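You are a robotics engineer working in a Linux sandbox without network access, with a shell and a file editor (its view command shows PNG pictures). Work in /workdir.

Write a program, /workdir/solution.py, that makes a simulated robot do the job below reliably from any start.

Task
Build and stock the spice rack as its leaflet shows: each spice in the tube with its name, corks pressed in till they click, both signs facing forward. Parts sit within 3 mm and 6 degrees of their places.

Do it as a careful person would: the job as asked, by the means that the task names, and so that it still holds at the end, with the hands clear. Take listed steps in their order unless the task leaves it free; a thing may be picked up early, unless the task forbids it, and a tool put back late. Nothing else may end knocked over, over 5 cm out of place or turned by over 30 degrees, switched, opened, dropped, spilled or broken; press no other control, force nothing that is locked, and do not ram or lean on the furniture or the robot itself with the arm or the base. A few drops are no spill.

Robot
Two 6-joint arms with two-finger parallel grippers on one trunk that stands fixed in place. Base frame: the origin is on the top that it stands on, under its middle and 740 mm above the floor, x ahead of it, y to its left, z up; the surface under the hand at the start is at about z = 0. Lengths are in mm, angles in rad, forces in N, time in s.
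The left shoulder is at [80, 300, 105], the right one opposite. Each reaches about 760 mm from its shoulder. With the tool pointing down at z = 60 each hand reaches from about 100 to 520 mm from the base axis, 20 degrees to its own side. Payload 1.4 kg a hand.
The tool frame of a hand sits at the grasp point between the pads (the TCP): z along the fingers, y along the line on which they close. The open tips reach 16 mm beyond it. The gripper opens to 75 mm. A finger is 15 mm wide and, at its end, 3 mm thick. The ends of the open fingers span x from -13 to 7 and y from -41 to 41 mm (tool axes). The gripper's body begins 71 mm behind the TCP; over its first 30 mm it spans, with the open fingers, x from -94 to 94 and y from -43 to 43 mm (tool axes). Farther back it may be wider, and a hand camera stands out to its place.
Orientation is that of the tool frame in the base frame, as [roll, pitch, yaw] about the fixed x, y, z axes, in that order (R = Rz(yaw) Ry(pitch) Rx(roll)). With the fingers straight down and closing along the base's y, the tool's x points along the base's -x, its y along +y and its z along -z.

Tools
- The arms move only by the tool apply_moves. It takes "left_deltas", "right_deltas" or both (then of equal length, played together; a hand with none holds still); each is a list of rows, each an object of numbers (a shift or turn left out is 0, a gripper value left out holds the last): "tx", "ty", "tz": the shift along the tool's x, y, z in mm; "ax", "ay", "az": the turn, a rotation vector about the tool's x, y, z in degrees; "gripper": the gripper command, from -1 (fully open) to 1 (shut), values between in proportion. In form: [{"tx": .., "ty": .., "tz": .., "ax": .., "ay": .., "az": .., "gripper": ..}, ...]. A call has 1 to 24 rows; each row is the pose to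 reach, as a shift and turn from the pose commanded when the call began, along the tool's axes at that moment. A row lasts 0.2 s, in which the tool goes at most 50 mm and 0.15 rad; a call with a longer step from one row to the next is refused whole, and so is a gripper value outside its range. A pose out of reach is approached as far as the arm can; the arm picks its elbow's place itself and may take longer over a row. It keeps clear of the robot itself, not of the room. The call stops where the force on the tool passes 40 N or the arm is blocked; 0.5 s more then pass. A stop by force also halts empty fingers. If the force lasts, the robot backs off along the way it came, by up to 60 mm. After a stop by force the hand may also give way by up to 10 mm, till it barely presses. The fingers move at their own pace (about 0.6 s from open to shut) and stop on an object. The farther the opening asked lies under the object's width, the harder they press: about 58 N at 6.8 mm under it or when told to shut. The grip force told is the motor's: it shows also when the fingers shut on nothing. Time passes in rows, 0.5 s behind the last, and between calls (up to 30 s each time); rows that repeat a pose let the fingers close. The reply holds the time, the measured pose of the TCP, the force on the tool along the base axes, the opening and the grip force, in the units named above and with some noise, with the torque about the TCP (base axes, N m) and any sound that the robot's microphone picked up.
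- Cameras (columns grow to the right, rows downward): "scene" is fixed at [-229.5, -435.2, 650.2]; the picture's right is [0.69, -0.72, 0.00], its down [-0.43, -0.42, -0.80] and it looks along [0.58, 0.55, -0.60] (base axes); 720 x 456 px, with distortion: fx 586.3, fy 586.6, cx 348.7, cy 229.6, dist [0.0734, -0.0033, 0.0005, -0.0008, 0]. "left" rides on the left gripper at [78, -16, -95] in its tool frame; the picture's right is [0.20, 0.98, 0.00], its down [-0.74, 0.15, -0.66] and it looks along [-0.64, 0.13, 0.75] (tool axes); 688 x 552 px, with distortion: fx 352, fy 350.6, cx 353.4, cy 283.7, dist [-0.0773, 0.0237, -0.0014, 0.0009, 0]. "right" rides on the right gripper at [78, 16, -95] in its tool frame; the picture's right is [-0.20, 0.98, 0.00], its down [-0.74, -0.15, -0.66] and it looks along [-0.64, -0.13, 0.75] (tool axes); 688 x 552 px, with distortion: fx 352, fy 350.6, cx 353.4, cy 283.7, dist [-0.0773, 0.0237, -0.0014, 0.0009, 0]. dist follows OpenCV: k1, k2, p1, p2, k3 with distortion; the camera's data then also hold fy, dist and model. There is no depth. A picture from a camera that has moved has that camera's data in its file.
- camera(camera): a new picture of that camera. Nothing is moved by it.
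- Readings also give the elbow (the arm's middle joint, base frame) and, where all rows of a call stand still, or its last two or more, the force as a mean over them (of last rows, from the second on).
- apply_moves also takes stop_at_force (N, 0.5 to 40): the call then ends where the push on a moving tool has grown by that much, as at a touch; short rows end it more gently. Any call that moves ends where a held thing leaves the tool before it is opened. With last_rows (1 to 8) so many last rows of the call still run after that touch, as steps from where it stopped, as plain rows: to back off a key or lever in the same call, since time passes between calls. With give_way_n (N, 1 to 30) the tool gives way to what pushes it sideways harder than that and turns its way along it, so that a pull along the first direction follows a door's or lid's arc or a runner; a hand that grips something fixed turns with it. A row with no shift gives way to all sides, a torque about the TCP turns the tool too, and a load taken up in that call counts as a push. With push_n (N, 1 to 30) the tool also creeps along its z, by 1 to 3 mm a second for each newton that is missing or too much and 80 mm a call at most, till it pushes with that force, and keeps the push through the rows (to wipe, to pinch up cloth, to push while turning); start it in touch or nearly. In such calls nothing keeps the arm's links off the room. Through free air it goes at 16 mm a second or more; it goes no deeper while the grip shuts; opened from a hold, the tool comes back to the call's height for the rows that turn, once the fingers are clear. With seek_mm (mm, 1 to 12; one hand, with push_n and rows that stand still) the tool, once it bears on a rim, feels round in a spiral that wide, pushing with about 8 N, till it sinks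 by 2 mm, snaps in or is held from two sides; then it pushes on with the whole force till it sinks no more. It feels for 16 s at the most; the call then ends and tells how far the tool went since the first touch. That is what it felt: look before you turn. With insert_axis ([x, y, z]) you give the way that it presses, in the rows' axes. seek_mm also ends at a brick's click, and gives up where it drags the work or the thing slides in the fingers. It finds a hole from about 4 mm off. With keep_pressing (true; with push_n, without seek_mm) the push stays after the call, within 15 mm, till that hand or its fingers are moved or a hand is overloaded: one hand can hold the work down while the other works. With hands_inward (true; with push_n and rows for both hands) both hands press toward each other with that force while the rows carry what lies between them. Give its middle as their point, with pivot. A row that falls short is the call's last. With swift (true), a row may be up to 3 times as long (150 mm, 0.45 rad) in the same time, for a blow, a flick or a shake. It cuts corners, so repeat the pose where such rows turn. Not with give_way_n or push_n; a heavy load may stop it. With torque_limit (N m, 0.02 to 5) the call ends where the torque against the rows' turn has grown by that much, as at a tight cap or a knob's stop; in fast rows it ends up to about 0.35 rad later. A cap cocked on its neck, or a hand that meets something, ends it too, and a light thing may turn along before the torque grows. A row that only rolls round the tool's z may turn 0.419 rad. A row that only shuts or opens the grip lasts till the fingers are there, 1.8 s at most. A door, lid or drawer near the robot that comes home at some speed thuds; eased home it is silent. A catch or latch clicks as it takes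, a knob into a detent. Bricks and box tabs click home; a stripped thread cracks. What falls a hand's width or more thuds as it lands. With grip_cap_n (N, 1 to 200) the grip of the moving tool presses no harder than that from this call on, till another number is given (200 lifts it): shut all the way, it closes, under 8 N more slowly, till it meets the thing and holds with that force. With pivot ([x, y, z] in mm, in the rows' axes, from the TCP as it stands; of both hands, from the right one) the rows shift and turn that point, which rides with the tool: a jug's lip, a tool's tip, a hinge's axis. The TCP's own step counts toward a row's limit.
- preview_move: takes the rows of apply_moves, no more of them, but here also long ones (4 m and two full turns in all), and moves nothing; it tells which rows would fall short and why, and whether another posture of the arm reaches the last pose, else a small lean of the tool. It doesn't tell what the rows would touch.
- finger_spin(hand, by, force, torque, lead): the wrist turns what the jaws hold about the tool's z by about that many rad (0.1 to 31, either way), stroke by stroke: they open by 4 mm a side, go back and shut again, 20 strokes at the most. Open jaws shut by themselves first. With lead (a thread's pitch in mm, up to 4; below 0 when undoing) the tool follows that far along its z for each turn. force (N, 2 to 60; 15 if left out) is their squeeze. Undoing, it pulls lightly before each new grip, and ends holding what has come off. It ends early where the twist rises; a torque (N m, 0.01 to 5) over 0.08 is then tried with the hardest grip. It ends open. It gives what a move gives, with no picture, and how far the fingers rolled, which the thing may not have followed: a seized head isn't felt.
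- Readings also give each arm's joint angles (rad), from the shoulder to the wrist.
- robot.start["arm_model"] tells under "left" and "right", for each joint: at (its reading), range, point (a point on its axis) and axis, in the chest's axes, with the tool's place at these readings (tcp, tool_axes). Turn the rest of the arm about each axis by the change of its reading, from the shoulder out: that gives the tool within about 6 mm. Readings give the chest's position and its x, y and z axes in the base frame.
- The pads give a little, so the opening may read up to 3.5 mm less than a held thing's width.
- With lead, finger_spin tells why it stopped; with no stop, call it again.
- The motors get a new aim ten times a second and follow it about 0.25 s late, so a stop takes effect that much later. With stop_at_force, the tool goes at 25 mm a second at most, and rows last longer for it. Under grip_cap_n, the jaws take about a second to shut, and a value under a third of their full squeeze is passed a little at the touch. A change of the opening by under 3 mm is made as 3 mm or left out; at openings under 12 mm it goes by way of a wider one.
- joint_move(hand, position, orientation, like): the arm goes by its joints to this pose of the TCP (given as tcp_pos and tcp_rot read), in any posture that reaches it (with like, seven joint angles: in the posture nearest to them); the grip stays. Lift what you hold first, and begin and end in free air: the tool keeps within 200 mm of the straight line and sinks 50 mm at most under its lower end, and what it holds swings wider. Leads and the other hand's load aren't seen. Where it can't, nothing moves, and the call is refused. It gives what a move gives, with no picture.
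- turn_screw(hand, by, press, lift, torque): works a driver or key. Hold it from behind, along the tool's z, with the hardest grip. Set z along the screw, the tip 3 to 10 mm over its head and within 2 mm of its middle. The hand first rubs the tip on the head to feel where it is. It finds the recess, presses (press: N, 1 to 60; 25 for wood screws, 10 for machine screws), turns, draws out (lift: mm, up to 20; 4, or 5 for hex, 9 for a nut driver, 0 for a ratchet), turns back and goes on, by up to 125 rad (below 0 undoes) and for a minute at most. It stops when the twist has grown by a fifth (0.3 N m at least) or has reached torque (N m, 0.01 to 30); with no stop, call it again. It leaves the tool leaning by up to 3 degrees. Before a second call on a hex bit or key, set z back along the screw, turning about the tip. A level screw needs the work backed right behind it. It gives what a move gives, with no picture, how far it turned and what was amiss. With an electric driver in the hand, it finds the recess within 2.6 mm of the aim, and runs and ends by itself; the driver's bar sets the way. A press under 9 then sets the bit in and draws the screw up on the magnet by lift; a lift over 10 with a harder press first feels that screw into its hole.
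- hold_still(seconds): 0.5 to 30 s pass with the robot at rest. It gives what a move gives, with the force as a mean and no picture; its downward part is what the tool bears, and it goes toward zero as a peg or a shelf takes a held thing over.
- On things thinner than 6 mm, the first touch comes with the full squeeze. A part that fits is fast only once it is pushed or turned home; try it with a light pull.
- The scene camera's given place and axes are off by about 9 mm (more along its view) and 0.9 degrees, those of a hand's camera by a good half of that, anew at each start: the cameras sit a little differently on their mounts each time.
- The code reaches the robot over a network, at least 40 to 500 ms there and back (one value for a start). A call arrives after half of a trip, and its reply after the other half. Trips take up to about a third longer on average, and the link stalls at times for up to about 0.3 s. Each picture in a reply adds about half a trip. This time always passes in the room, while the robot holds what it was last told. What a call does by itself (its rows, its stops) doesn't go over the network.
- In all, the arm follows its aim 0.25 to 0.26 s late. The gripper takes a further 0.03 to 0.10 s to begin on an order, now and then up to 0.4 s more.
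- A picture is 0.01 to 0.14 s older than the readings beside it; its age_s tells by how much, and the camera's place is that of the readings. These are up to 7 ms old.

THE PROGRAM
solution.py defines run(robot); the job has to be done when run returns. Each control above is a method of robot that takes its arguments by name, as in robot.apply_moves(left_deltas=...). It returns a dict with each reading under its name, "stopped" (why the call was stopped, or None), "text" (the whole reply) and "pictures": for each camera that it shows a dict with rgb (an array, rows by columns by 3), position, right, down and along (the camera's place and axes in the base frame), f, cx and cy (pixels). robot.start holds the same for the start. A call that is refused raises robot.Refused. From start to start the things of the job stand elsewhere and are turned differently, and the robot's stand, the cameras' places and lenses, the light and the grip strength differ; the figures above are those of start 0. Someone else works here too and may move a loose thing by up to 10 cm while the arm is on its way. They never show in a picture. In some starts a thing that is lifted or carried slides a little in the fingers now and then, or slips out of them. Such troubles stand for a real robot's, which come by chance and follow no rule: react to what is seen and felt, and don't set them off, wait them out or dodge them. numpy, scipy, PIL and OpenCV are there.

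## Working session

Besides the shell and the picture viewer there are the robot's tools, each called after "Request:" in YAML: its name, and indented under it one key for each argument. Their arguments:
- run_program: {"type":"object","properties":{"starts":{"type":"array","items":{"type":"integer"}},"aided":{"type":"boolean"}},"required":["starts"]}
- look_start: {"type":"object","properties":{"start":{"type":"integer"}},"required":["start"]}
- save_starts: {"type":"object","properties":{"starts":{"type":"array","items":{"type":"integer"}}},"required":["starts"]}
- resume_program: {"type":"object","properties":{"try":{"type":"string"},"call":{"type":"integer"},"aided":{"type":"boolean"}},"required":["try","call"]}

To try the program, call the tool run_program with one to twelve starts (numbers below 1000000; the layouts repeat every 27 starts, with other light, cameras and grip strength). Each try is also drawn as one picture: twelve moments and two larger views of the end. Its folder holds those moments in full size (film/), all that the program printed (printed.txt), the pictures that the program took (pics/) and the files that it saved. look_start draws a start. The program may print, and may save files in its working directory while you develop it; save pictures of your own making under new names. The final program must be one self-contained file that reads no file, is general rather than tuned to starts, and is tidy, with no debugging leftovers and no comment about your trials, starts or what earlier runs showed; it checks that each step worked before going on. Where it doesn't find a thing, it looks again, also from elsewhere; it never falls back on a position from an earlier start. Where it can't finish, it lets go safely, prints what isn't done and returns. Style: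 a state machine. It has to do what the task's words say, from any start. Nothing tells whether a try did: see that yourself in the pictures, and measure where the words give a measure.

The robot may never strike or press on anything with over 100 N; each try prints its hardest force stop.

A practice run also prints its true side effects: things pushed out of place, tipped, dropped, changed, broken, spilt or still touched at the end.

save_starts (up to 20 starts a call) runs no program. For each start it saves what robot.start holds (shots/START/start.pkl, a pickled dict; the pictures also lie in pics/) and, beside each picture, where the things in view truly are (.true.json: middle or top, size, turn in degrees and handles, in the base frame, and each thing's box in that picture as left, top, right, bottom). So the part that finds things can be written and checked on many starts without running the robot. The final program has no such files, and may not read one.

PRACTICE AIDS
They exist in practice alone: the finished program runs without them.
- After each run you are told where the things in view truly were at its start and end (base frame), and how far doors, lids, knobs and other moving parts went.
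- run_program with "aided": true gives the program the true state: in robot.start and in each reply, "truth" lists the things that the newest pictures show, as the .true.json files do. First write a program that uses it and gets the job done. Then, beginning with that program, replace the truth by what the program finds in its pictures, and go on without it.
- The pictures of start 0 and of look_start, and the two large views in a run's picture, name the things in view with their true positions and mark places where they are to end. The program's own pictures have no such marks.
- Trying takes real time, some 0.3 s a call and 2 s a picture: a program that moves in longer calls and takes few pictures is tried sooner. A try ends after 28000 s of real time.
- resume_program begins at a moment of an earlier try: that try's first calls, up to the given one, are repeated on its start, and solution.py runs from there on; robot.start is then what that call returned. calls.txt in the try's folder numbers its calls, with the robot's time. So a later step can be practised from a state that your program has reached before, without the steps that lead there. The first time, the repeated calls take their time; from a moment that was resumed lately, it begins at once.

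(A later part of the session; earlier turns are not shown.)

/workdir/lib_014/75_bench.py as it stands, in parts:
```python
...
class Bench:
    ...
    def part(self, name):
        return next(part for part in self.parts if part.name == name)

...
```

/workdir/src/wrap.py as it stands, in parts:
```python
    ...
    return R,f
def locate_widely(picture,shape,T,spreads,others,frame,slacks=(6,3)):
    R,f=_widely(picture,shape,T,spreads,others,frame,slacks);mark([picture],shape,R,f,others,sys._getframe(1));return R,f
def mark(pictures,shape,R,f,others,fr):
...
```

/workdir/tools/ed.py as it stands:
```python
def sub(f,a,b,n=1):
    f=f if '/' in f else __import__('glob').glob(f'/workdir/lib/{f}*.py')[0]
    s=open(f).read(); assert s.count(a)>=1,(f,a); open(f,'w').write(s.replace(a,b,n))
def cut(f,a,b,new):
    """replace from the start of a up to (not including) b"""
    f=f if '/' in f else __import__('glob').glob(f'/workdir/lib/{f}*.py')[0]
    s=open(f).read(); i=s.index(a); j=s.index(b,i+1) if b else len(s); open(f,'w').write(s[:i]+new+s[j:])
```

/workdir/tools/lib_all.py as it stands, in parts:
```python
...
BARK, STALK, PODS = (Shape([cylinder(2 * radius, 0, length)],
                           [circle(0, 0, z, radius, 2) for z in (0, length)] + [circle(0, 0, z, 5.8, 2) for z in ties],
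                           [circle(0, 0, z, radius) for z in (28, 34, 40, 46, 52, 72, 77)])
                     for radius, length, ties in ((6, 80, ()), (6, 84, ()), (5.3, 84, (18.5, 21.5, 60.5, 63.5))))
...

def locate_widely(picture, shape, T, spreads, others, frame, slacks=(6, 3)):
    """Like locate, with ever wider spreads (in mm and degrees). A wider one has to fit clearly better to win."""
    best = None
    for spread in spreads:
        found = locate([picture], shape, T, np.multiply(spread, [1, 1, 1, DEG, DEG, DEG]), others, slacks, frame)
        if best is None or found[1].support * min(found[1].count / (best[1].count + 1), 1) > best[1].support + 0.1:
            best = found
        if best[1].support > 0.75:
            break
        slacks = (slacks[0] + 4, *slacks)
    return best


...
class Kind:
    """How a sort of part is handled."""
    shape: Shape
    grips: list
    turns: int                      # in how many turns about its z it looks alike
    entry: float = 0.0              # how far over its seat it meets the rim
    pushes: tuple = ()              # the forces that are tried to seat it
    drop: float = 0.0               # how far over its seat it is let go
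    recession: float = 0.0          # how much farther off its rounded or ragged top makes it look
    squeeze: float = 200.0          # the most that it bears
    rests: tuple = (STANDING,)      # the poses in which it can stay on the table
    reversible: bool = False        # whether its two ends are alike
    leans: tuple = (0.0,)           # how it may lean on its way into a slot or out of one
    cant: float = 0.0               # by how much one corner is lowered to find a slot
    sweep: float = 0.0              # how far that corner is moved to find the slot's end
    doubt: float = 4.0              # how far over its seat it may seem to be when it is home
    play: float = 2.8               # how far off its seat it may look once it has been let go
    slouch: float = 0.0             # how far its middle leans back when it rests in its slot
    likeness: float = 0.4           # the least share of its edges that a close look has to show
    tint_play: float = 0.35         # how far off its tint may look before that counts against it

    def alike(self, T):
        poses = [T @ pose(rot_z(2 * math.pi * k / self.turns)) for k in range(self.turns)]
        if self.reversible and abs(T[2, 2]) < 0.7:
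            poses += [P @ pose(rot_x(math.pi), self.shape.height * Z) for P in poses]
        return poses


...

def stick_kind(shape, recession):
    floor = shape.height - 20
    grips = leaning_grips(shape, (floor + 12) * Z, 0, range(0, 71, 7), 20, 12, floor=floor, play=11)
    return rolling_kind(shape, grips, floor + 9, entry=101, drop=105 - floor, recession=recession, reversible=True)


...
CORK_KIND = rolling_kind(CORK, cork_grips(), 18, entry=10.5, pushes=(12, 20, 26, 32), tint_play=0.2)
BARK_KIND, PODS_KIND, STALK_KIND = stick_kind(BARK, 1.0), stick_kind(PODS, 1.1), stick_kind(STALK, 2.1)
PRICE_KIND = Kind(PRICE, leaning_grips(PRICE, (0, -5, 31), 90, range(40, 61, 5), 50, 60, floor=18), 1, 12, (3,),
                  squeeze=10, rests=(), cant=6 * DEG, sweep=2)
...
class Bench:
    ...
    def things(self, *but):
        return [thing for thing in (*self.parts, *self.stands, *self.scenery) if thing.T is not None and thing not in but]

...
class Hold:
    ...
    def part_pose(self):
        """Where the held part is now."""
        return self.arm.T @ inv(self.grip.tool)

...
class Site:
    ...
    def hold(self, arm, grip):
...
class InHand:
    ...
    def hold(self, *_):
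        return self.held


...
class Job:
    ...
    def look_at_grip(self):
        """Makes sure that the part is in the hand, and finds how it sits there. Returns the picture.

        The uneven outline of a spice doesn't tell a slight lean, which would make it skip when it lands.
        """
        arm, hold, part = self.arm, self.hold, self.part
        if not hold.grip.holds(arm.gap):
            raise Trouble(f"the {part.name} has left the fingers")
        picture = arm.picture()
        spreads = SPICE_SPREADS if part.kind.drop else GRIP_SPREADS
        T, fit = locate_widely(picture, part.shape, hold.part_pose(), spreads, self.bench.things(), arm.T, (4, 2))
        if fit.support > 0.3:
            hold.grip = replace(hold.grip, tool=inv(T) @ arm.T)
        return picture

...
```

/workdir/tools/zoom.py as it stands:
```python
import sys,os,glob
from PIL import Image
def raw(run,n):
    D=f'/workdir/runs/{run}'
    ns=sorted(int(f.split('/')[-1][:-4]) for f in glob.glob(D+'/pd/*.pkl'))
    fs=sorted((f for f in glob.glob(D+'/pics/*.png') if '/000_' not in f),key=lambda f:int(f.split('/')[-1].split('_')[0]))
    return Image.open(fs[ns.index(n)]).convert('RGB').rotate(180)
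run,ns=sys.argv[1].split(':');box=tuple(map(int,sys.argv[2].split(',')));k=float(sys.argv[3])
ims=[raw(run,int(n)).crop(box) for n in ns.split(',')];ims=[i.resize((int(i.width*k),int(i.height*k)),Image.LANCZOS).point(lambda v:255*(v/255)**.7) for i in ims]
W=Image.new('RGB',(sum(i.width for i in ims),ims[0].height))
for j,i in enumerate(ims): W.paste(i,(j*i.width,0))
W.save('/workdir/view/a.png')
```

```bash
cd /workdir; cat > /tmp/e1.py <<'EOF'
from ed import *
sub('40','''def locate_widely(picture, shape, T, spreads, others, frame, slacks=(6, 3)):
    """Like locate, with ever wider spreads (in mm and degrees). A wider one has to fit clearly better to win."""''',
'''def locate_widely(picture, shape, T, spreads, others, frame, slacks=(6, 3), enough=0.75):
    """Like locate, with ever wider spreads (in mm and degrees) till one fits well enough. A wider one has to win clearly."""''')
sub('40','best[1].support > 0.75:','best[1].support > enough:')
sub('60','''    tint_play: float''','''    certainty: float = 0.75         # the share of its edges that shows that it hasn't slid far in the fingers
    tint_play: float''')
sub('60','''def stick_kind(shape, recession):''','''def stick_kind(shape, **options):''')
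sub('60','''drop=105 - floor, recession=recession, reversible=True)''','''drop=105 - floor, reversible=True, **options)''')
sub('60','''BARK_KIND, PODS_KIND, STALK_KIND = stick_kind(BARK, 1.0), stick_kind(PODS, 1.1), stick_kind(STALK, 2.1)
''','''BARK_KIND = stick_kind(BARK, recession=1.0, certainty=0.6)
PODS_KIND = stick_kind(PODS, recession=1.1, certainty=0.46)
STALK_KIND = stick_kind(STALK, recession=2.1, certainty=0.56)
''')
sub('90','''        T, fit = locate_widely(picture, part.shape, hold.part_pose(), spreads, self.bench.things(), arm.T, (4, 2))
''','''        T, fit = locate_widely(picture, part.shape, hold.part_pose(), spreads, self.bench.things(), arm.T, (4, 2),
                               part.kind.certainty)
''')
EOF
PYTHONPATH=tools python /tmp/e1.py; sed -i 's/def locate_widely(picture,shape,T,spreads,others,frame,slacks=(6,3)):/def locate_widely(picture,shape,T,spreads,others,frame,*a):/; s/R,f=_widely(picture,shape,T,spreads,others,frame,slacks)/R,f=_widely(picture,shape,T,spreads,others,frame,*a)/' src/wrap.py; grep -n "_widely(picture" src/wrap.py
awk '/^REACH.*lemongrass/,/^REACH.*cork/' runs/043_start268/trace.txt | cut -c1-120; awk '/^REACH.*cinnamon/,/^REACH.*vanilla/' runs/041_start239/trace.txt | cut -c1-120
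```

```text
30:def locate_widely(picture,shape,T,spreads,others,frame,*a):
31:    R,f=_widely(picture,shape,T,spreads,others,frame,*a);mark([picture],shape,R,f,others,sys._getframe(1));return R,f
REACH #331 t1068 r849 lemongrass [255.4 240.    3.7]
   pic 334
    spot         sup 0.77 n  65 [ 0.2  1.3  0.4 -0.  -0.   0. ] w2.5
GRASP #334 t1075 r851 lemongrass
   pic 338
    spot         sup 0.76 n  65 [ 0.4  0.   0.2 -0.   0.   0. ] w1.5
   gap 10.6
   pic 343
    look_at_grip sup 0.87 n  54 [-1.2  0.4 -0.6  0.   0.  -0. ] w2.5
CARRY #343 t1096 r859 lemongrass
AIM #344 t1102 r862 lemongrass 0
   pic 345
    look_at_grip sup 0.83 n  54 [ 0.1  0.  -0.2  0.  -0.  -0. ] w2.5
    locate_holder sup 0.80 n 173 [-0.1 -1.1  0.9  0.  -0.  -0.1] w2.5
    tube_sway    sup 0.70 n  68 [-0.1  0.  -0.   0.1 -0.3  0. ] w0.5
   sway [-0.2  0.7 -0. ]
   pic 347
    look_at_grip sup 0.85 n  54 [ 0.  0. -0.  0. -0. -0.] w2.5
    locate_holder sup 0.81 n 172 [-0.1 -1.   1.   0.  -0.  -0.1] w2.5
    tube_sway    sup 0.72 n  66 [-0.1  0.   0.   0.1 -0.4  0. ] w0.5
   sway [-0.1  0.8  0. ]
   sink 54.0 True [ 0.6 -2.1 51.7  0.1  0.3 -0.1] [2.1 0.4]
   sink 0 True [ 1.3 -1.   1.6 -0.   0.  -0.1] [2.1 0.4]
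CENTRE #355 t1154 r886 lemongrass
   pic 356
    look_at_grip sup 0.82 n  27 [ 0.2  0.  -0.1 -0.   0.   0. ] w2.5
    locate_holder sup 0.78 n 231 [-0.2 -0.3  1.   0.1 -0.1 -0. ] w2.5
    tube_sway    sup 0.71 n  71 [-0.2  0.1 -0.   0.1 -0.3  0. ] w0.5
   sway [-0.1  0.8 -0. ]
   centred 359 [ 1.6 -1.1 -0.9  0.1 -0.1 -0.1] [2.1 0.4]
RELEASE #359 t1172 r895 lemongrass
CHECK #361 t1176 r896 lemongrass
   pic 362
    locate_holder sup 0.80 n 243 [ 0.7  0.8  1.1  0.  -0.1  0.1] w2.5
    judge:lemongrass sup 0.38 n  29 [-1.6  1.1 -0.  -1.4 -2.   0. ] w3
   plan cork of the red tube r35(1.1,0.5) cpu90
REACH #364 t1176 r902 cork of the red tube [102.3   9.   -0.1]
REACH #265 t800 r755 cinnamon [428.8 551.2   3.7]
   pic 268
    spot         sup 0.82 n  63 [-0.8  1.5 -0.6 -0.   0.   0. ] w2.5
GRASP #268 t806 r758 cinnamon
   pic 272
    spot         sup 0.82 n  63 [ 0.3 -0.6  0.6  0.   0.   0. ] w1.5
   gap 11.1
   pic 276
    look_at_grip sup 0.89 n  53 [ 0.2  0.4 -0.3  0.  -0.  -0. ] w2.5
CARRY #276 t820 r764 cinnamon
AIM #277 t824 r766 cinnamon 0
   pic 278
    look_at_grip sup 0.89 n  53 [-0.2  0.1  0.1 -0.  -0.   0. ] w2.5
    locate_holder sup 0.83 n 155 [ 1.2 -0.  -0.6 -0.  -0.   0.1] w2.5
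    tube_sway    sup 0.74 n  66 [ 0.1 -0.  -0.   0.1  0.4  0. ] w0.5
   sway [-0.2 -0.8 -0. ]
   pic 281
    look_at_grip sup 0.89 n  53 [-0.  0.  0. -0.  0.  0.] w2.5
    locate_holder sup 0.82 n 177 [ 0.9  0.5 -0.1 -0.  -0.   0.1] w2.5
    tube_sway    sup 0.73 n  66 [ 0.2  0.  -0.   0.1  0.4  0. ] w0.5
   sway [-0.2 -0.8 -0. ]
   sink 50.0 True [ 0.2 -0.  50.4  0.1 -0.1 -0.2] [0.3 0.1]
   sink 0 True [ 1.2  0.9  0.4  0.1 -0.2  0.2] [0.3 0.1]
   pic 291
    look_at_grip sup 0.75 n  26 [-0.4 -0.  -0.3  0.   0.  -0. ] w2.5
    locate_holder sup 0.71 n 249 [ 0.6  0.2 -0.5 -0.1 -0.   0.1] w2.5
    tube_sway    sup 0.67 n  73 [ 0.4 -0.1 -0.  -0.   0.2  0. ] w0.5
   sway [-0.1 -0.8 -0. ]
   pressed [-0.2  1.   1.2  0.2 -0.   0. ]
RELEASE #291 t886 r800 cinnamon
CHECK #293 t891 r802 cinnamon
   pic 294
    locate_holder sup 0.76 n 267 [-0.4  1.   0.1 -0.1 -0.   0.1] w2.5
    judge:cinnamon sup 0.36 n  28 [-0.3 -1.  -0.2  1.4 -1.1  0. ] w3
   plan vanilla l21(0.1,0.1) cpu75
REACH #294 t891 r803 vanilla [338.7 551.3   3.7]
```

```bash
cd /workdir; python - <<'EOF'
import sys;sys.argv=['x','043_start268:356,362','260,230,400,480','2'];exec(open('tools/zoom.py').read())
from PIL import Image
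sets=[('043_start268',(356,362),(250,240,400,480)),('041_start239',(291,294),(250,240,400,480))]
ims=[]
for run,ns,box in sets:
    for n in ns:
        i=raw(run,n).crop(box);ims.append(i.resize((int(i.width*2.4),int(i.height*2.4)),Image.LANCZOS).point(lambda v:255*(v/255)**.7))
W=Image.new('RGB',(sum(i.width for i in ims),ims[0].height))
for j,i in enumerate(ims): W.paste(i,(j*i.width,0))
W.save('view/a.png')
EOF
```

```text
(no output)
```

View /workdir/view/a.png

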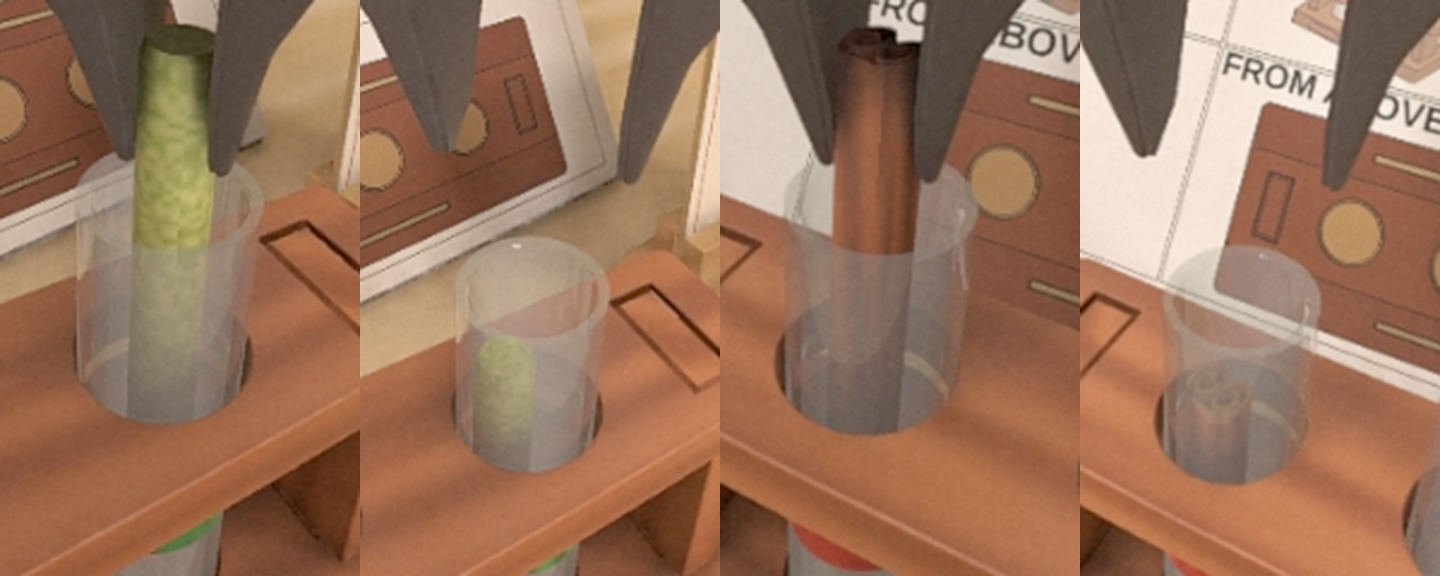

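```bash
cd /workdir; grep -n -B9 -A7 "TROUBLE" runs/043_start259/trace.txt | cut -c1-210; grep -n -B14 -A12 "TROUBLE" runs/043_start263/trace.txt | cut -c1-150
```

```text
292-   plan cork of the red tube l23(5.1,0.7) cpu90
293-REACH #364 t1079 r855 cork of the red tube [131.3 350.8  -0.4]
294-   pic 367
295-    spot         sup 0.74 n 125 [-0.9  0.1  0.7  0.   0.   0. ] w2.5
296-GRASP #367 t1096 r858 cork of the red tube
297-   pic 372
298-    spot         sup 0.85 n 132 [ 0.3 -0.3 -0.1 -0.   0.   0. ] w1.5
299-   gap 29.2
300-   short apply_moves 375 arm can: row 7 (row 7: the arm would meet the robot's body; short by 5.0 mm and 0.052 rad)
301:  TROUBLE the left arm didn't get through: it fell short
302-RECOVER #375 t1115 r864 cork of the red tube
303-   gap 29.2
304-   short apply_moves 379 arm can: row 3 (row 3: the arm would meet the robot's body; short by 3.0 mm and 0.035 rad)
305:  TROUBLE the left arm didn't get through: it fell short
306-RECOVER #379 t1119 r866 cork of the red tube
307-   gap 29.2
308-REPLAN #382 t1121 r867 cork of the red tube
309-   plan cork of the red tube l20(0.0,1.0) cpu91
310-CARRY #382 t1121 r867 cork of the red tube
311-AIM #384 t1128 r870 cork of the red tube 0
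312-   pic 385
--
392-    judge:cork of the green tube sup 0.79 n 154 [-0.2  0.3 -0.4 -0.8 -0.1  0. ] w1
393-   plan price sign l50(5.6,3.4) cpu102
394-REACH #462 t1364 r1019 price sign [260.  216.3   5.5]
395-   pic 465
396-    locate_holder sup 0.72 n 301 [ 0.5  0.6 -0.  -0.   0.   0.2] w2.5
397-   lean spo 2.5
398-    spot_sign    sup 0.63 n  69 [ 0.   0.1  0.4 -0.1 -0.  -0. ] w1
399-GRASP #465 t1373 r1029 price sign
400-   short apply_moves 467 arm can: row 3 (row 3: the arm would meet the robot's body; short by 9.0 mm and 0.0 rad)
401:  TROUBLE the left arm didn't get through: it fell short
402-RECOVER #467 t1376 r1030 price sign
403-   plan price sign l45(4.9,4.2) cpu107
404-REACH #473 t1379 r1031 price sign [260.6 216.9   5.8]
405-   pic 476
406-    locate_holder sup 0.74 n 301 [ 0.3  0.5 -0.2  0.   0.   0.2] w2.5
407-   lean spo 2.6
408-    spot_sign    sup 0.64 n  69 [ 0.   0.   0.1 -0.   0.  -0. ] w1
459-BALANCE #525 t1604 r1209 header sign
460-   pic 531
461-    locate_holder sup 0.73 n 156 [-0.7 -1.   0.4  0.  -0.  -0.1] w2.5
462-   lean bal -0.4
463-    balance      sup 0.83 n  86 [ 0.9  0.3 -0.  -1.  -0.2  0.2] w1
464-RELEASE #531 t1626 r1224 header sign
465-CHECK #533 t1632 r1226 header sign
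466-   pic 534
467-    locate_holder sup 0.70 n 176 [ 0.2 -1.3  0.3 -0.  -0.  -0.2] w2.5
468-   lean jud 4.5
469-    judge:header sign sup 0.33 n  55 [-0.4  0.3 -0.1 -1.2 -0.1  0.2] w1
470-    locate_holder sup 0.70 n 176 [ 0.2 -1.3  0.3 -0.  -0.  -0.2] w2.5
471-   lean jud 4.5
472-    judge:header sign sup 0.35 n  55 [-0.3  0.3 -0.1 -1.2 -0.1  0.2] w1
473:  TROUBLE the header sign isn't in its place
474-RECOVER #534 t1632 r1229 header sign
475-SEARCH #536 t1636 r1230 header sign
476-   sightings header sign 83@412,281,10(-27,-68)
477-INSPECT #548 t1657 r1253 header sign
478-   pic 551
479-   pic 553
480-   pic 555
481-    locate_holder sup 0.67 n 404 [ 0.1  0.4  0.1  0.  -0.  -0.1] w2.5
482-    judge:left upright sup 0.83 n  30 [ 0.   0.1 -0.  -0.3 -0.1  0. ] w1
483-    judge:right upright sup 0.92 n  30 [-0.   0.  -0.  -0.1  0.1  0. ] w1
484-    judge:top rail sup 0.85 n 150 [-0.   0.   0.   0.1  0.1  0. ] w1
485-    judge:red tube sup 0.84 n  74 [0.6 0.  0.2 0.6 0.4 0. ] w1
```

```bash
cd /workdir; grep -n "HALO" lib/*.py; grep -n "def view_worth" -A62 lib/80_plan.py; grep -n "def hides" -A22 lib/30_shapes.py
```

```text
lib/30_shapes.py:142:HEADER_HALO = Shape([box(108, 12, 40, 174)])
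lib/75_bench.py:65:        halos = [Thing(part.name, HEADER_HALO, part.T) for part in parts if part.T is not None and part.shape is HEADER]
411:def view_worth(picture, points, things=()):
412-    """How well a picture shows each point, from 0 to 1."""
413-    near = np.clip(1.8 - norm(points - picture.T[:3, 3]) / 330, 0, 1)
414-    central = np.clip(3 - 2.7 * np.abs(picture.project(points) / picture.centre - 1).max(-1), 0.3, 1)
415-    return in_sight(picture, points, things) * near * central
416-
417-
418-def choose_lookouts(arms, points, weights, things, count, load=None):
419-    """Arms and joint angles from which the weighted points are best seen, in a handy order."""
420-    options = [(arm, q) for arm in arms for q in lookouts(arm.hand)]
421-    worth = np.array([view_worth(arm.view(q), points) for arm, q in options])
422-    checked, chosen = set(), []
423-    while len(chosen) < count and (gain := worth @ weights).max() > 0:
424-        n = gain.argmax()
425-        arm, q = options[n]
426-        if n in checked:
427-            chosen.append((arm, q))
428-            weights = weights * (1 - 0.5 * worth[n])
429-            worth[n] = 0
430-        else:
431-            checked.add(n)
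432-            posture = Posture(arm, q, arm.gap, load)
433-            free = posture.lowest > CRUISE and posture.berth > 50 and posture.clearance(things) >= ROOMY
434-            worth[n] = view_worth(arm.view(q), points, things) if free else 0
435-    return sorted(chosen, key=lambda option: (option[0].hand, option[1][0]))
90:    def hides(self, eye, points):
91-        return np.any([s.blocks(eye, points, 0.3) for s in self.screens], 0)
92-
93-    def distance(self, points):
94-        return np.min([s.distance(points) for s in self.solids], 0)
95-
96-    def outline(self, eye):
97-        """The edge samples that can be seen from the eye."""
98-        rows = [self.edges]
99-        for s in self.solids[:1] if self.round else ():
100-            turn_away = math.acos(min(1.0, s.half[0] / max(norm(eye[:2]), 1e-6)))
101-            for a in math.atan2(eye[1], eye[0]) + np.array([-turn_away, turn_away]):
102-                p = s.centre + s.half[0] * np.array([math.cos(a), math.sin(a), 0])
103-                rows.append(line(p - s.half[2] * Z, p + s.half[2] * Z, 3.0))
104-        rows = np.vstack(rows)
105-        return rows[~self.blocks(eye, rows[:, :3], -0.25)]
106-
107-
108-MORTISE_X = 90.0
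109-SOCKET_X = (-52.0, 0.0, 52.0)
110-SLOT_Y = 35.0
111-BAND = (36.5, 58.3)
112-HEADLINE_Z = 127.6
```

```bash
cd /workdir; sed -n 70,92p lib/30_shapes.py; sed -n 113,149p lib/30_shapes.py; grep -n "screens" lib/*.py; grep -c "judge:header" runs/04[13]_start*/trace.txt | tr '\n' ' '; for r in runs/04[13]_start*; do echo -n "$r: "; grep -B1 "judge:header" $r/trace.txt | grep -v "^--" | paste - - | awk '{printf "%s/%s/%s ", $3,$7,$9}'; echo; done
```

```text
class Shape:
    """The form of a thing, whose origin is in the middle of its underside.

    Its skin is where its colour is read, and its screens are those of its solids that can't be seen through.
    """

    def __init__(self, solids, edges=(), skin=None, screens=None):
        self.solids = solids
        self.screens = screens or solids
        self.edges = np.vstack([np.zeros((0, 6)), *edges])
        self.cloud = np.vstack([s.surface() for s in solids])
        self.skin = self.cloud if skin is None else np.vstack(skin)[:, :3]
        self.height = self.cloud[:, 2].max()
        self.middle = (self.cloud.min(0) + self.cloud.max(0)) / 2
        self.radius = norm(self.cloud - self.middle).max()
        self.round = solids[0].round

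    def blocks(self, eye, points, margin):
        return np.any([s.blocks(eye, points, margin) for s in self.solids], 0)

    def hides(self, eye, points):
        return np.any([s.blocks(eye, points, 0.3) for s in self.screens], 0)


BASE = Shape([box(216, 92, 0, 22)],
             [rectangle(0, 0, 22, 216, 92, 6, 6), rectangle(0, 0, 0, 216, 92, 6, 10)]
             + [rectangle(x, 0, 22, 13, 31, 1, 3) for x in (-MORTISE_X, MORTISE_X)]
             + [circle(x, 0, 22, 14.5) for x in SOCKET_X]
             + [line((-half, y + side, 22), (half, y + side, 22), 6)
                for half, y in ((49, SLOT_Y), (29, -SLOT_Y)) for side in (-1.8, 1.8)])
RAIL = Shape([box(216, 48, 0, 12)],
             [rectangle(0, 0, 12, 216, 48, 6, 6), rectangle(0, 0, 0, 216, 48, 6, 10)]
             + [rectangle(x, 0, 12, 13, 31, 1, 3) for x in (-MORTISE_X, MORTISE_X)]
             + [circle(x, 0, 12, 15) for x in SOCKET_X])
UPRIGHT = Shape([box(12, 46, 11, 59), box(11.6, 30, 0, 70)],
                [posts(12, 46, 12, 58, 3), posts(12, 30, 60, 69, 3), posts(12, 30, 2, 10, 3), rectangle(0, 0, 70, 11, 29, 1, 2.5),
                 rectangle(0, 0, 1, 11, 29, 1, 2.5), rectangle(0, 0, 11, 12, 46, 0, 3)]
                + [line((-6, y, 59), (6, y, 59), 2.5) for y in (-23, 23)]
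                + [line((x, 16 * s, 59), (x, 23 * s, 59), 2.5) for x in (-6, 6) for s in (-1, 1)])
TUBE = Shape([cylinder(28, 1.5, 105), cylinder(24, 0, 1.5)],
             [circle(0, 0, z, 14.1, 1.5) for z in BAND] + [circle(0, 0, z, 14) for z in (1.5, 105)] + [circle(0, 0, 105.3, 12)],
             [circle(0, 0, z, 14.1) for z in (39.5, 41.5, 53.5, 55.5)], [cylinder(28, *BAND)])
CORK = Shape([cylinder(29.8, 10.5, 23.4), cylinder(20, 0, 10.5), cylinder(26.6, 23.4, 25)],
             [circle(0, 0, z, radius, 1.7) for z, radius in ((25, 13.55), (23.4, 15), (10.5, 14.7), (0, 10))],
             [circle(0, 0, z, 15) for z in (15, 20)] + [circle(0, 0, 25, 8)])
BARK, STALK, PODS = (Shape([cylinder(2 * radius, 0, length)],
                           [circle(0, 0, z, radius, 2) for z in (0, length)] + [circle(0, 0, z, 5.8, 2) for z in ties],
                           [circle(0, 0, z, radius) for z in (28, 34, 40, 46, 52, 72, 77)])
                     for radius, length, ties in ((6, 80, ()), (6, 84, ()), (5.3, 84, (18.5, 21.5, 60.5, 63.5))))
HEADER = Shape([box(100, 3, 0, 170)],
               [posts(100, 3, 0, 170, 6), rectangle(0, 0, 0, 100, 3), rectangle(0, 0, 170, 100, 3, 0, 2.5),
                line((-50, -1.5, HEADLINE_Z), (50, -1.5, HEADLINE_Z), 2)])
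HEADER_HALO = Shape([box(108, 12, 40, 174)])
PRICE = Shape([box(60, 3, 0, 36)], [posts(60, 3, 0, 36, 2.5)] + [rectangle(0, 0, z, 60, 3, 0, 3) for z in (0, 36)])
CARD_STAND = Shape([box(120, 180, 0, 18), box(106, 16, 18, 40, y=69)],
                   [rectangle(0, 0, 18, 120, 180, 9, 5), rectangle(0, 0, 0, 120, 180, 9, 8)])
FILLING_STAND = Shape([box(112, 250, 0, 18)],
                      [rectangle(0, 0, 18, 112, 250, 9, 6), rectangle(0, 0, 0, 112, 250, 9, 10)]
                      + [circle(-30, y, 18, 14.5) for y in (-90, 0, 90)])

lib/30_shapes.py:73:    Its skin is where its colour is read, and its screens are those of its solids that can't be seen through.
lib/30_shapes.py:76:    def __init__(self, solids, edges=(), skin=None, screens=None):
lib/30_shapes.py:78:        self.screens = screens or solids
lib/30_shapes.py:91:        return np.any([s.blocks(eye, points, 0.3) for s in self.screens], 0)
runs/041_start235/trace.txt:4 runs/041_start236/trace.txt:6 runs/041_start237/trace.txt:4 runs/041_start238/trace.txt:4 runs/041_start239/trace.txt:4 runs/041_start240/trace.txt:4 runs/041_start241/trace.txt:4 runs/041_start242/trace.txt:4 runs/041_start243/trace.txt:4 runs/041_start244/trace.txt:4 runs/041_start245/trace.txt:4 runs/041_start246/trace.txt:5 runs/043_start259/trace.txt:4 runs/043_start260/trace.txt:4 runs/043_start261/trace.txt:4 runs/043_start262/trace.txt:4 runs/043_start263/trace.txt:5 runs/043_start264/trace.txt:4 runs/043_start265/trace.txt:4 runs/043_start266/trace.txt:4 runs/043_start267/trace.txt:4 runs/043_start268/trace.txt:4 runs/043_start269/trace.txt:4 runs/043_start270/trace.txt:4 runs/041_start235: -1.8/0.69/167 -4.9/0.93/130 -5.2/0.81/144 -2.7/0.84/146 
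runs/041_start236: 4.8/0.35/61 4.8/0.36/61 -1.6/0.84/85 -0.1/0.56/10 -1.4/0.84/92 -1.9/0.74/106 
runs/041_start237: -2.1/0.83/168 -1.5/0.87/50 -1.8/0.86/101 -1.3/0.84/132 
runs/041_start238: -1.9/0.90/170 -1.3/0.64/56 -1.3/0.83/150 -3.7/0.86/136 
runs/041_start239: -1.7/0.83/101 -2.5/0.83/169 -5.5/0.86/155 -2.1/0.87/177 
runs/041_start240: -1.8/0.89/128 -4.4/0.84/86 -1.5/0.83/87 -2.9/0.76/138 
runs/041_start241: -1.6/0.82/130 -2.0/0.90/93 -1.6/0.84/143 -1.0/0.70/180 
runs/041_start242: -1.9/0.91/179 -2.7/0.85/152 -1.0/0.60/178 -3.9/0.75/98 
runs/041_start243: -1.2/0.79/187 -2.0/0.83/163 -1.4/0.93/177 -1.2/0.80/180 
runs/041_start244: -2.1/0.87/174 1.3/0.74/24 -1.1/0.92/72 -1.5/0.85/175 
runs/041_start245: -1.9/0.80/174 0.0/0.69/30 -1.1/0.72/180 -1.3/0.82/180 
runs/041_start246: -1.1/0.75/25 -0.6/0.65/29 -2.8/0.90/169 -3.9/0.89/154 -5.6/0.74/177 
runs/043_start259: -1.7/0.82/111 -5.0/0.92/78 -1.8/0.86/77 -2.2/0.77/125 
runs/043_start260: -1.9/0.85/129 -4.0/0.80/105 -1.0/0.81/94 2.6/0.65/2 
runs/043_start261: -1.9/0.90/79 -2.5/0.81/42 -3.5/0.90/154 -0.7/0.77/47 
runs/043_start262: -1.8/0.78/160 -1.3/0.69/163 -1.5/0.82/177 -0.6/0.64/176 
runs/043_start263: 4.5/0.33/55 4.5/0.35/55 -5.1/0.83/85 -2.2/0.79/104 -0.3/0.86/76 
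runs/043_start264: -1.6/0.81/165 -0.9/0.91/25 -0.9/0.87/117 -0.5/0.83/128 
runs/043_start265: -1.9/0.86/172 -2.5/0.88/127 -0.7/0.84/124 -2.7/0.85/135 
runs/043_start266: -1.6/0.78/111 -5.2/0.80/170 -5.5/0.85/153 -1.6/0.80/138 
runs/043_start267: -2.0/0.85/137 -4.0/0.84/81 -1.3/0.88/80 -5.1/0.81/112 
runs/043_start268: -1.4/0.70/150 -2.0/0.90/97 -0.6/0.88/117 -0.6/0.71/180 
runs/043_start269: -1.7/0.86/154 -1.4/0.89/178 -1.0/0.81/145 -1.5/0.81/38 
runs/043_start270: -2.7/0.91/180 -2.4/0.91/143 -3.0/0.95/147 -3.1/0.81/179 
```

```bash
cd /workdir && ls && cat tools/build.sh && grep -n "HEADER_HALO" -r lib src
```

```text
lib
lib_014
lib_019
lib_025
lib_028
lib_030
lib_031
lib_033
lib_040
lib_041
lib_old_e3
pics
runs
shots
solution.py
src
start0
tools
trace.txt
view
#!/bin/bash
cd /workdir; cat lib/*.py > tools/lib_all.py
[ "$1" = sol ] && cp tools/lib_all.py solution.py
[ "$1" = dev ] && cat tools/lib_all.py src/wrap.py $2 > solution.py
true
lib/75_bench.py:65:        halos = [Thing(part.name, HEADER_HALO, part.T) for part in parts if part.T is not None and part.shape is HEADER]
lib/30_shapes.py:142:HEADER_HALO = Shape([box(108, 12, 40, 174)])
```

```bash
cd /workdir && cat lib/30_shapes.py
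```

```text
# ---------------------------------------------------------------------------------------------
# Shapes. An edge sample is a row of a point and a direction.
# ---------------------------------------------------------------------------------------------


def line(a, b, step=4.0):
    a, b = np.array(a, float), np.array(b, float)
    n = max(1, round(norm(b - a) / step))
    return np.c_[a + ((np.arange(n) + 0.5) / n)[:, None] * (b - a), np.tile(unit(b - a), (n, 1))]


def circle(x, y, z, radius, step=3.0):
    a = np.linspace(0, 2 * math.pi, round(2 * math.pi * radius / step), endpoint=False)
    return np.c_[x + radius * np.cos(a), y + radius * np.sin(a), 0 * a + z, -np.sin(a), np.cos(a), 0 * a]


def rectangle(x, y, z, length, width, corner=0.0, step=4.0):
    p = np.array([[1, 1, 0], [-1, 1, 0], [-1, -1, 0], [1, -1, 0]]) * [length / 2, width / 2, 0] + [x, y, z]
    sides = zip(p, np.roll(p, -1, 0))
    return np.vstack([line(a + corner * unit(b - a), b - corner * unit(b - a), step) for a, b in sides])


def posts(length, width, z0, z1, step=4.0):
    return np.vstack([line((x, y, z0), (x, y, z1), step) for x, y in grid([-1, 1], [-1, 1]) * [length / 2, width / 2]])


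@dataclass
class Solid:
    """A box, or an upright cylinder, in the frame of its part."""
    centre: np.ndarray
    half: np.ndarray
    round: bool

    def blocks(self, eye, points, margin):
        """Which of the points it hides from the eye."""
        o, d, half = eye - self.centre, points - eye + 1e-9, self.half + margin
        a, b = (-half - o) / d, (half - o) / d
        enter, leave = np.minimum(a, b).max(-1), np.maximum(a, b).min(-1)
        if self.round:
            dd, od = (d[..., :2] ** 2).sum(-1), d[..., :2] @ o[:2]
            root = np.sqrt(np.maximum(od * od - dd * (o[:2] @ o[:2] - half[0] ** 2), 0))
            enter, leave = np.maximum(enter, (-od - root) / dd), np.minimum(leave, (-od + root) / dd)
        return (enter < leave) & (enter < 1) & (leave > 0)

    def distance(self, points):
        d = np.abs(points - self.centre) - self.half
        if self.round:
            d = np.stack([norm((points - self.centre)[..., :2]) - self.half[0], d[..., 2]], -1)
        return norm(np.maximum(d, 0)) + np.minimum(d.max(-1), 0)

    def surface(self, step=12.0):
        """Points all over its surface."""
        axes = [np.linspace(-1, 1, math.ceil(2 * h / step) + 1) for h in self.half]
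        p = grid(*axes)
        p = p[np.abs(p).max(1) == 1]
        if self.round:
            p[:, :2] = unit(p[:, :2]) * np.abs(p[:, :2]).max(1, keepdims=True)
        return self.centre + p * self.half


def box(length, width, z0, z1, x=0.0, y=0.0):
    return Solid(np.array([x, y, (z0 + z1) / 2]), np.array([length, width, z1 - z0]) / 2, False)


def cylinder(diameter, z0, z1):
    return Solid(np.array([0, 0, (z0 + z1) / 2]), np.array([diameter, diameter, z1 - z0]) / 2, True)


class Shape:
    """The form of a thing, whose origin is in the middle of its underside.

    Its skin is where its colour is read, and its screens are those of its solids that can't be seen through.
    """

    def __init__(self, solids, edges=(), skin=None, screens=None):
        self.solids = solids
        self.screens = screens or solids
        self.edges = np.vstack([np.zeros((0, 6)), *edges])
        self.cloud = np.vstack([s.surface() for s in solids])
        self.skin = self.cloud if skin is None else np.vstack(skin)[:, :3]
        self.height = self.cloud[:, 2].max()
        self.middle = (self.cloud.min(0) + self.cloud.max(0)) / 2
        self.radius = norm(self.cloud - self.middle).max()
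        self.round = solids[0].round

    def blocks(self, eye, points, margin):
        return np.any([s.blocks(eye, points, margin) for s in self.solids], 0)

    def hides(self, eye, points):
        return np.any([s.blocks(eye, points, 0.3) for s in self.screens], 0)

    def distance(self, points):
        return np.min([s.distance(points) for s in self.solids], 0)

    def outline(self, eye):
        """The edge samples that can be seen from the eye."""
        rows = [self.edges]
        for s in self.solids[:1] if self.round else ():
            turn_away = math.acos(min(1.0, s.half[0] / max(norm(eye[:2]), 1e-6)))
            for a in math.atan2(eye[1], eye[0]) + np.array([-turn_away, turn_away]):
                p = s.centre + s.half[0] * np.array([math.cos(a), math.sin(a), 0])
                rows.append(line(p - s.half[2] * Z, p + s.half[2] * Z, 3.0))
        rows = np.vstack(rows)
        return rows[~self.blocks(eye, rows[:, :3], -0.25)]


MORTISE_X = 90.0
SOCKET_X = (-52.0, 0.0, 52.0)
SLOT_Y = 35.0
BAND = (36.5, 58.3)
HEADLINE_Z = 127.6

BASE = Shape([box(216, 92, 0, 22)],
             [rectangle(0, 0, 22, 216, 92, 6, 6), rectangle(0, 0, 0, 216, 92, 6, 10)]
             + [rectangle(x, 0, 22, 13, 31, 1, 3) for x in (-MORTISE_X, MORTISE_X)]
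             + [circle(x, 0, 22, 14.5) for x in SOCKET_X]
             + [line((-half, y + side, 22), (half, y + side, 22), 6)
                for half, y in ((49, SLOT_Y), (29, -SLOT_Y)) for side in (-1.8, 1.8)])
RAIL = Shape([box(216, 48, 0, 12)],
             [rectangle(0, 0, 12, 216, 48, 6, 6), rectangle(0, 0, 0, 216, 48, 6, 10)]
             + [rectangle(x, 0, 12, 13, 31, 1, 3) for x in (-MORTISE_X, MORTISE_X)]
             + [circle(x, 0, 12, 15) for x in SOCKET_X])
UPRIGHT = Shape([box(12, 46, 11, 59), box(11.6, 30, 0, 70)],
                [posts(12, 46, 12, 58, 3), posts(12, 30, 60, 69, 3), posts(12, 30, 2, 10, 3), rectangle(0, 0, 70, 11, 29, 1, 2.5),
                 rectangle(0, 0, 1, 11, 29, 1, 2.5), rectangle(0, 0, 11, 12, 46, 0, 3)]
                + [line((-6, y, 59), (6, y, 59), 2.5) for y in (-23, 23)]
                + [line((x, 16 * s, 59), (x, 23 * s, 59), 2.5) for x in (-6, 6) for s in (-1, 1)])
TUBE = Shape([cylinder(28, 1.5, 105), cylinder(24, 0, 1.5)],
             [circle(0, 0, z, 14.1, 1.5) for z in BAND] + [circle(0, 0, z, 14) for z in (1.5, 105)] + [circle(0, 0, 105.3, 12)],
             [circle(0, 0, z, 14.1) for z in (39.5, 41.5, 53.5, 55.5)], [cylinder(28, *BAND)])
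CORK = Shape([cylinder(29.8, 10.5, 23.4), cylinder(20, 0, 10.5), cylinder(26.6, 23.4, 25)],
             [circle(0, 0, z, radius, 1.7) for z, radius in ((25, 13.55), (23.4, 15), (10.5, 14.7), (0, 10))],
             [circle(0, 0, z, 15) for z in (15, 20)] + [circle(0, 0, 25, 8)])
BARK, STALK, PODS = (Shape([cylinder(2 * radius, 0, length)],
                           [circle(0, 0, z, radius, 2) for z in (0, length)] + [circle(0, 0, z, 5.8, 2) for z in ties],
                           [circle(0, 0, z, radius) for z in (28, 34, 40, 46, 52, 72, 77)])
                     for radius, length, ties in ((6, 80, ()), (6, 84, ()), (5.3, 84, (18.5, 21.5, 60.5, 63.5))))
HEADER = Shape([box(100, 3, 0, 170)],
               [posts(100, 3, 0, 170, 6), rectangle(0, 0, 0, 100, 3), rectangle(0, 0, 170, 100, 3, 0, 2.5),
                line((-50, -1.5, HEADLINE_Z), (50, -1.5, HEADLINE_Z), 2)])
HEADER_HALO = Shape([box(108, 12, 40, 174)])
PRICE = Shape([box(60, 3, 0, 36)], [posts(60, 3, 0, 36, 2.5)] + [rectangle(0, 0, z, 60, 3, 0, 3) for z in (0, 36)])
CARD_STAND = Shape([box(120, 180, 0, 18), box(106, 16, 18, 40, y=69)],
                   [rectangle(0, 0, 18, 120, 180, 9, 5), rectangle(0, 0, 0, 120, 180, 9, 8)])
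FILLING_STAND = Shape([box(112, 250, 0, 18)],
                      [rectangle(0, 0, 18, 112, 250, 9, 6), rectangle(0, 0, 0, 112, 250, 9, 10)]
                      + [circle(-30, y, 18, 14.5) for y in (-90, 0, 90)])
```

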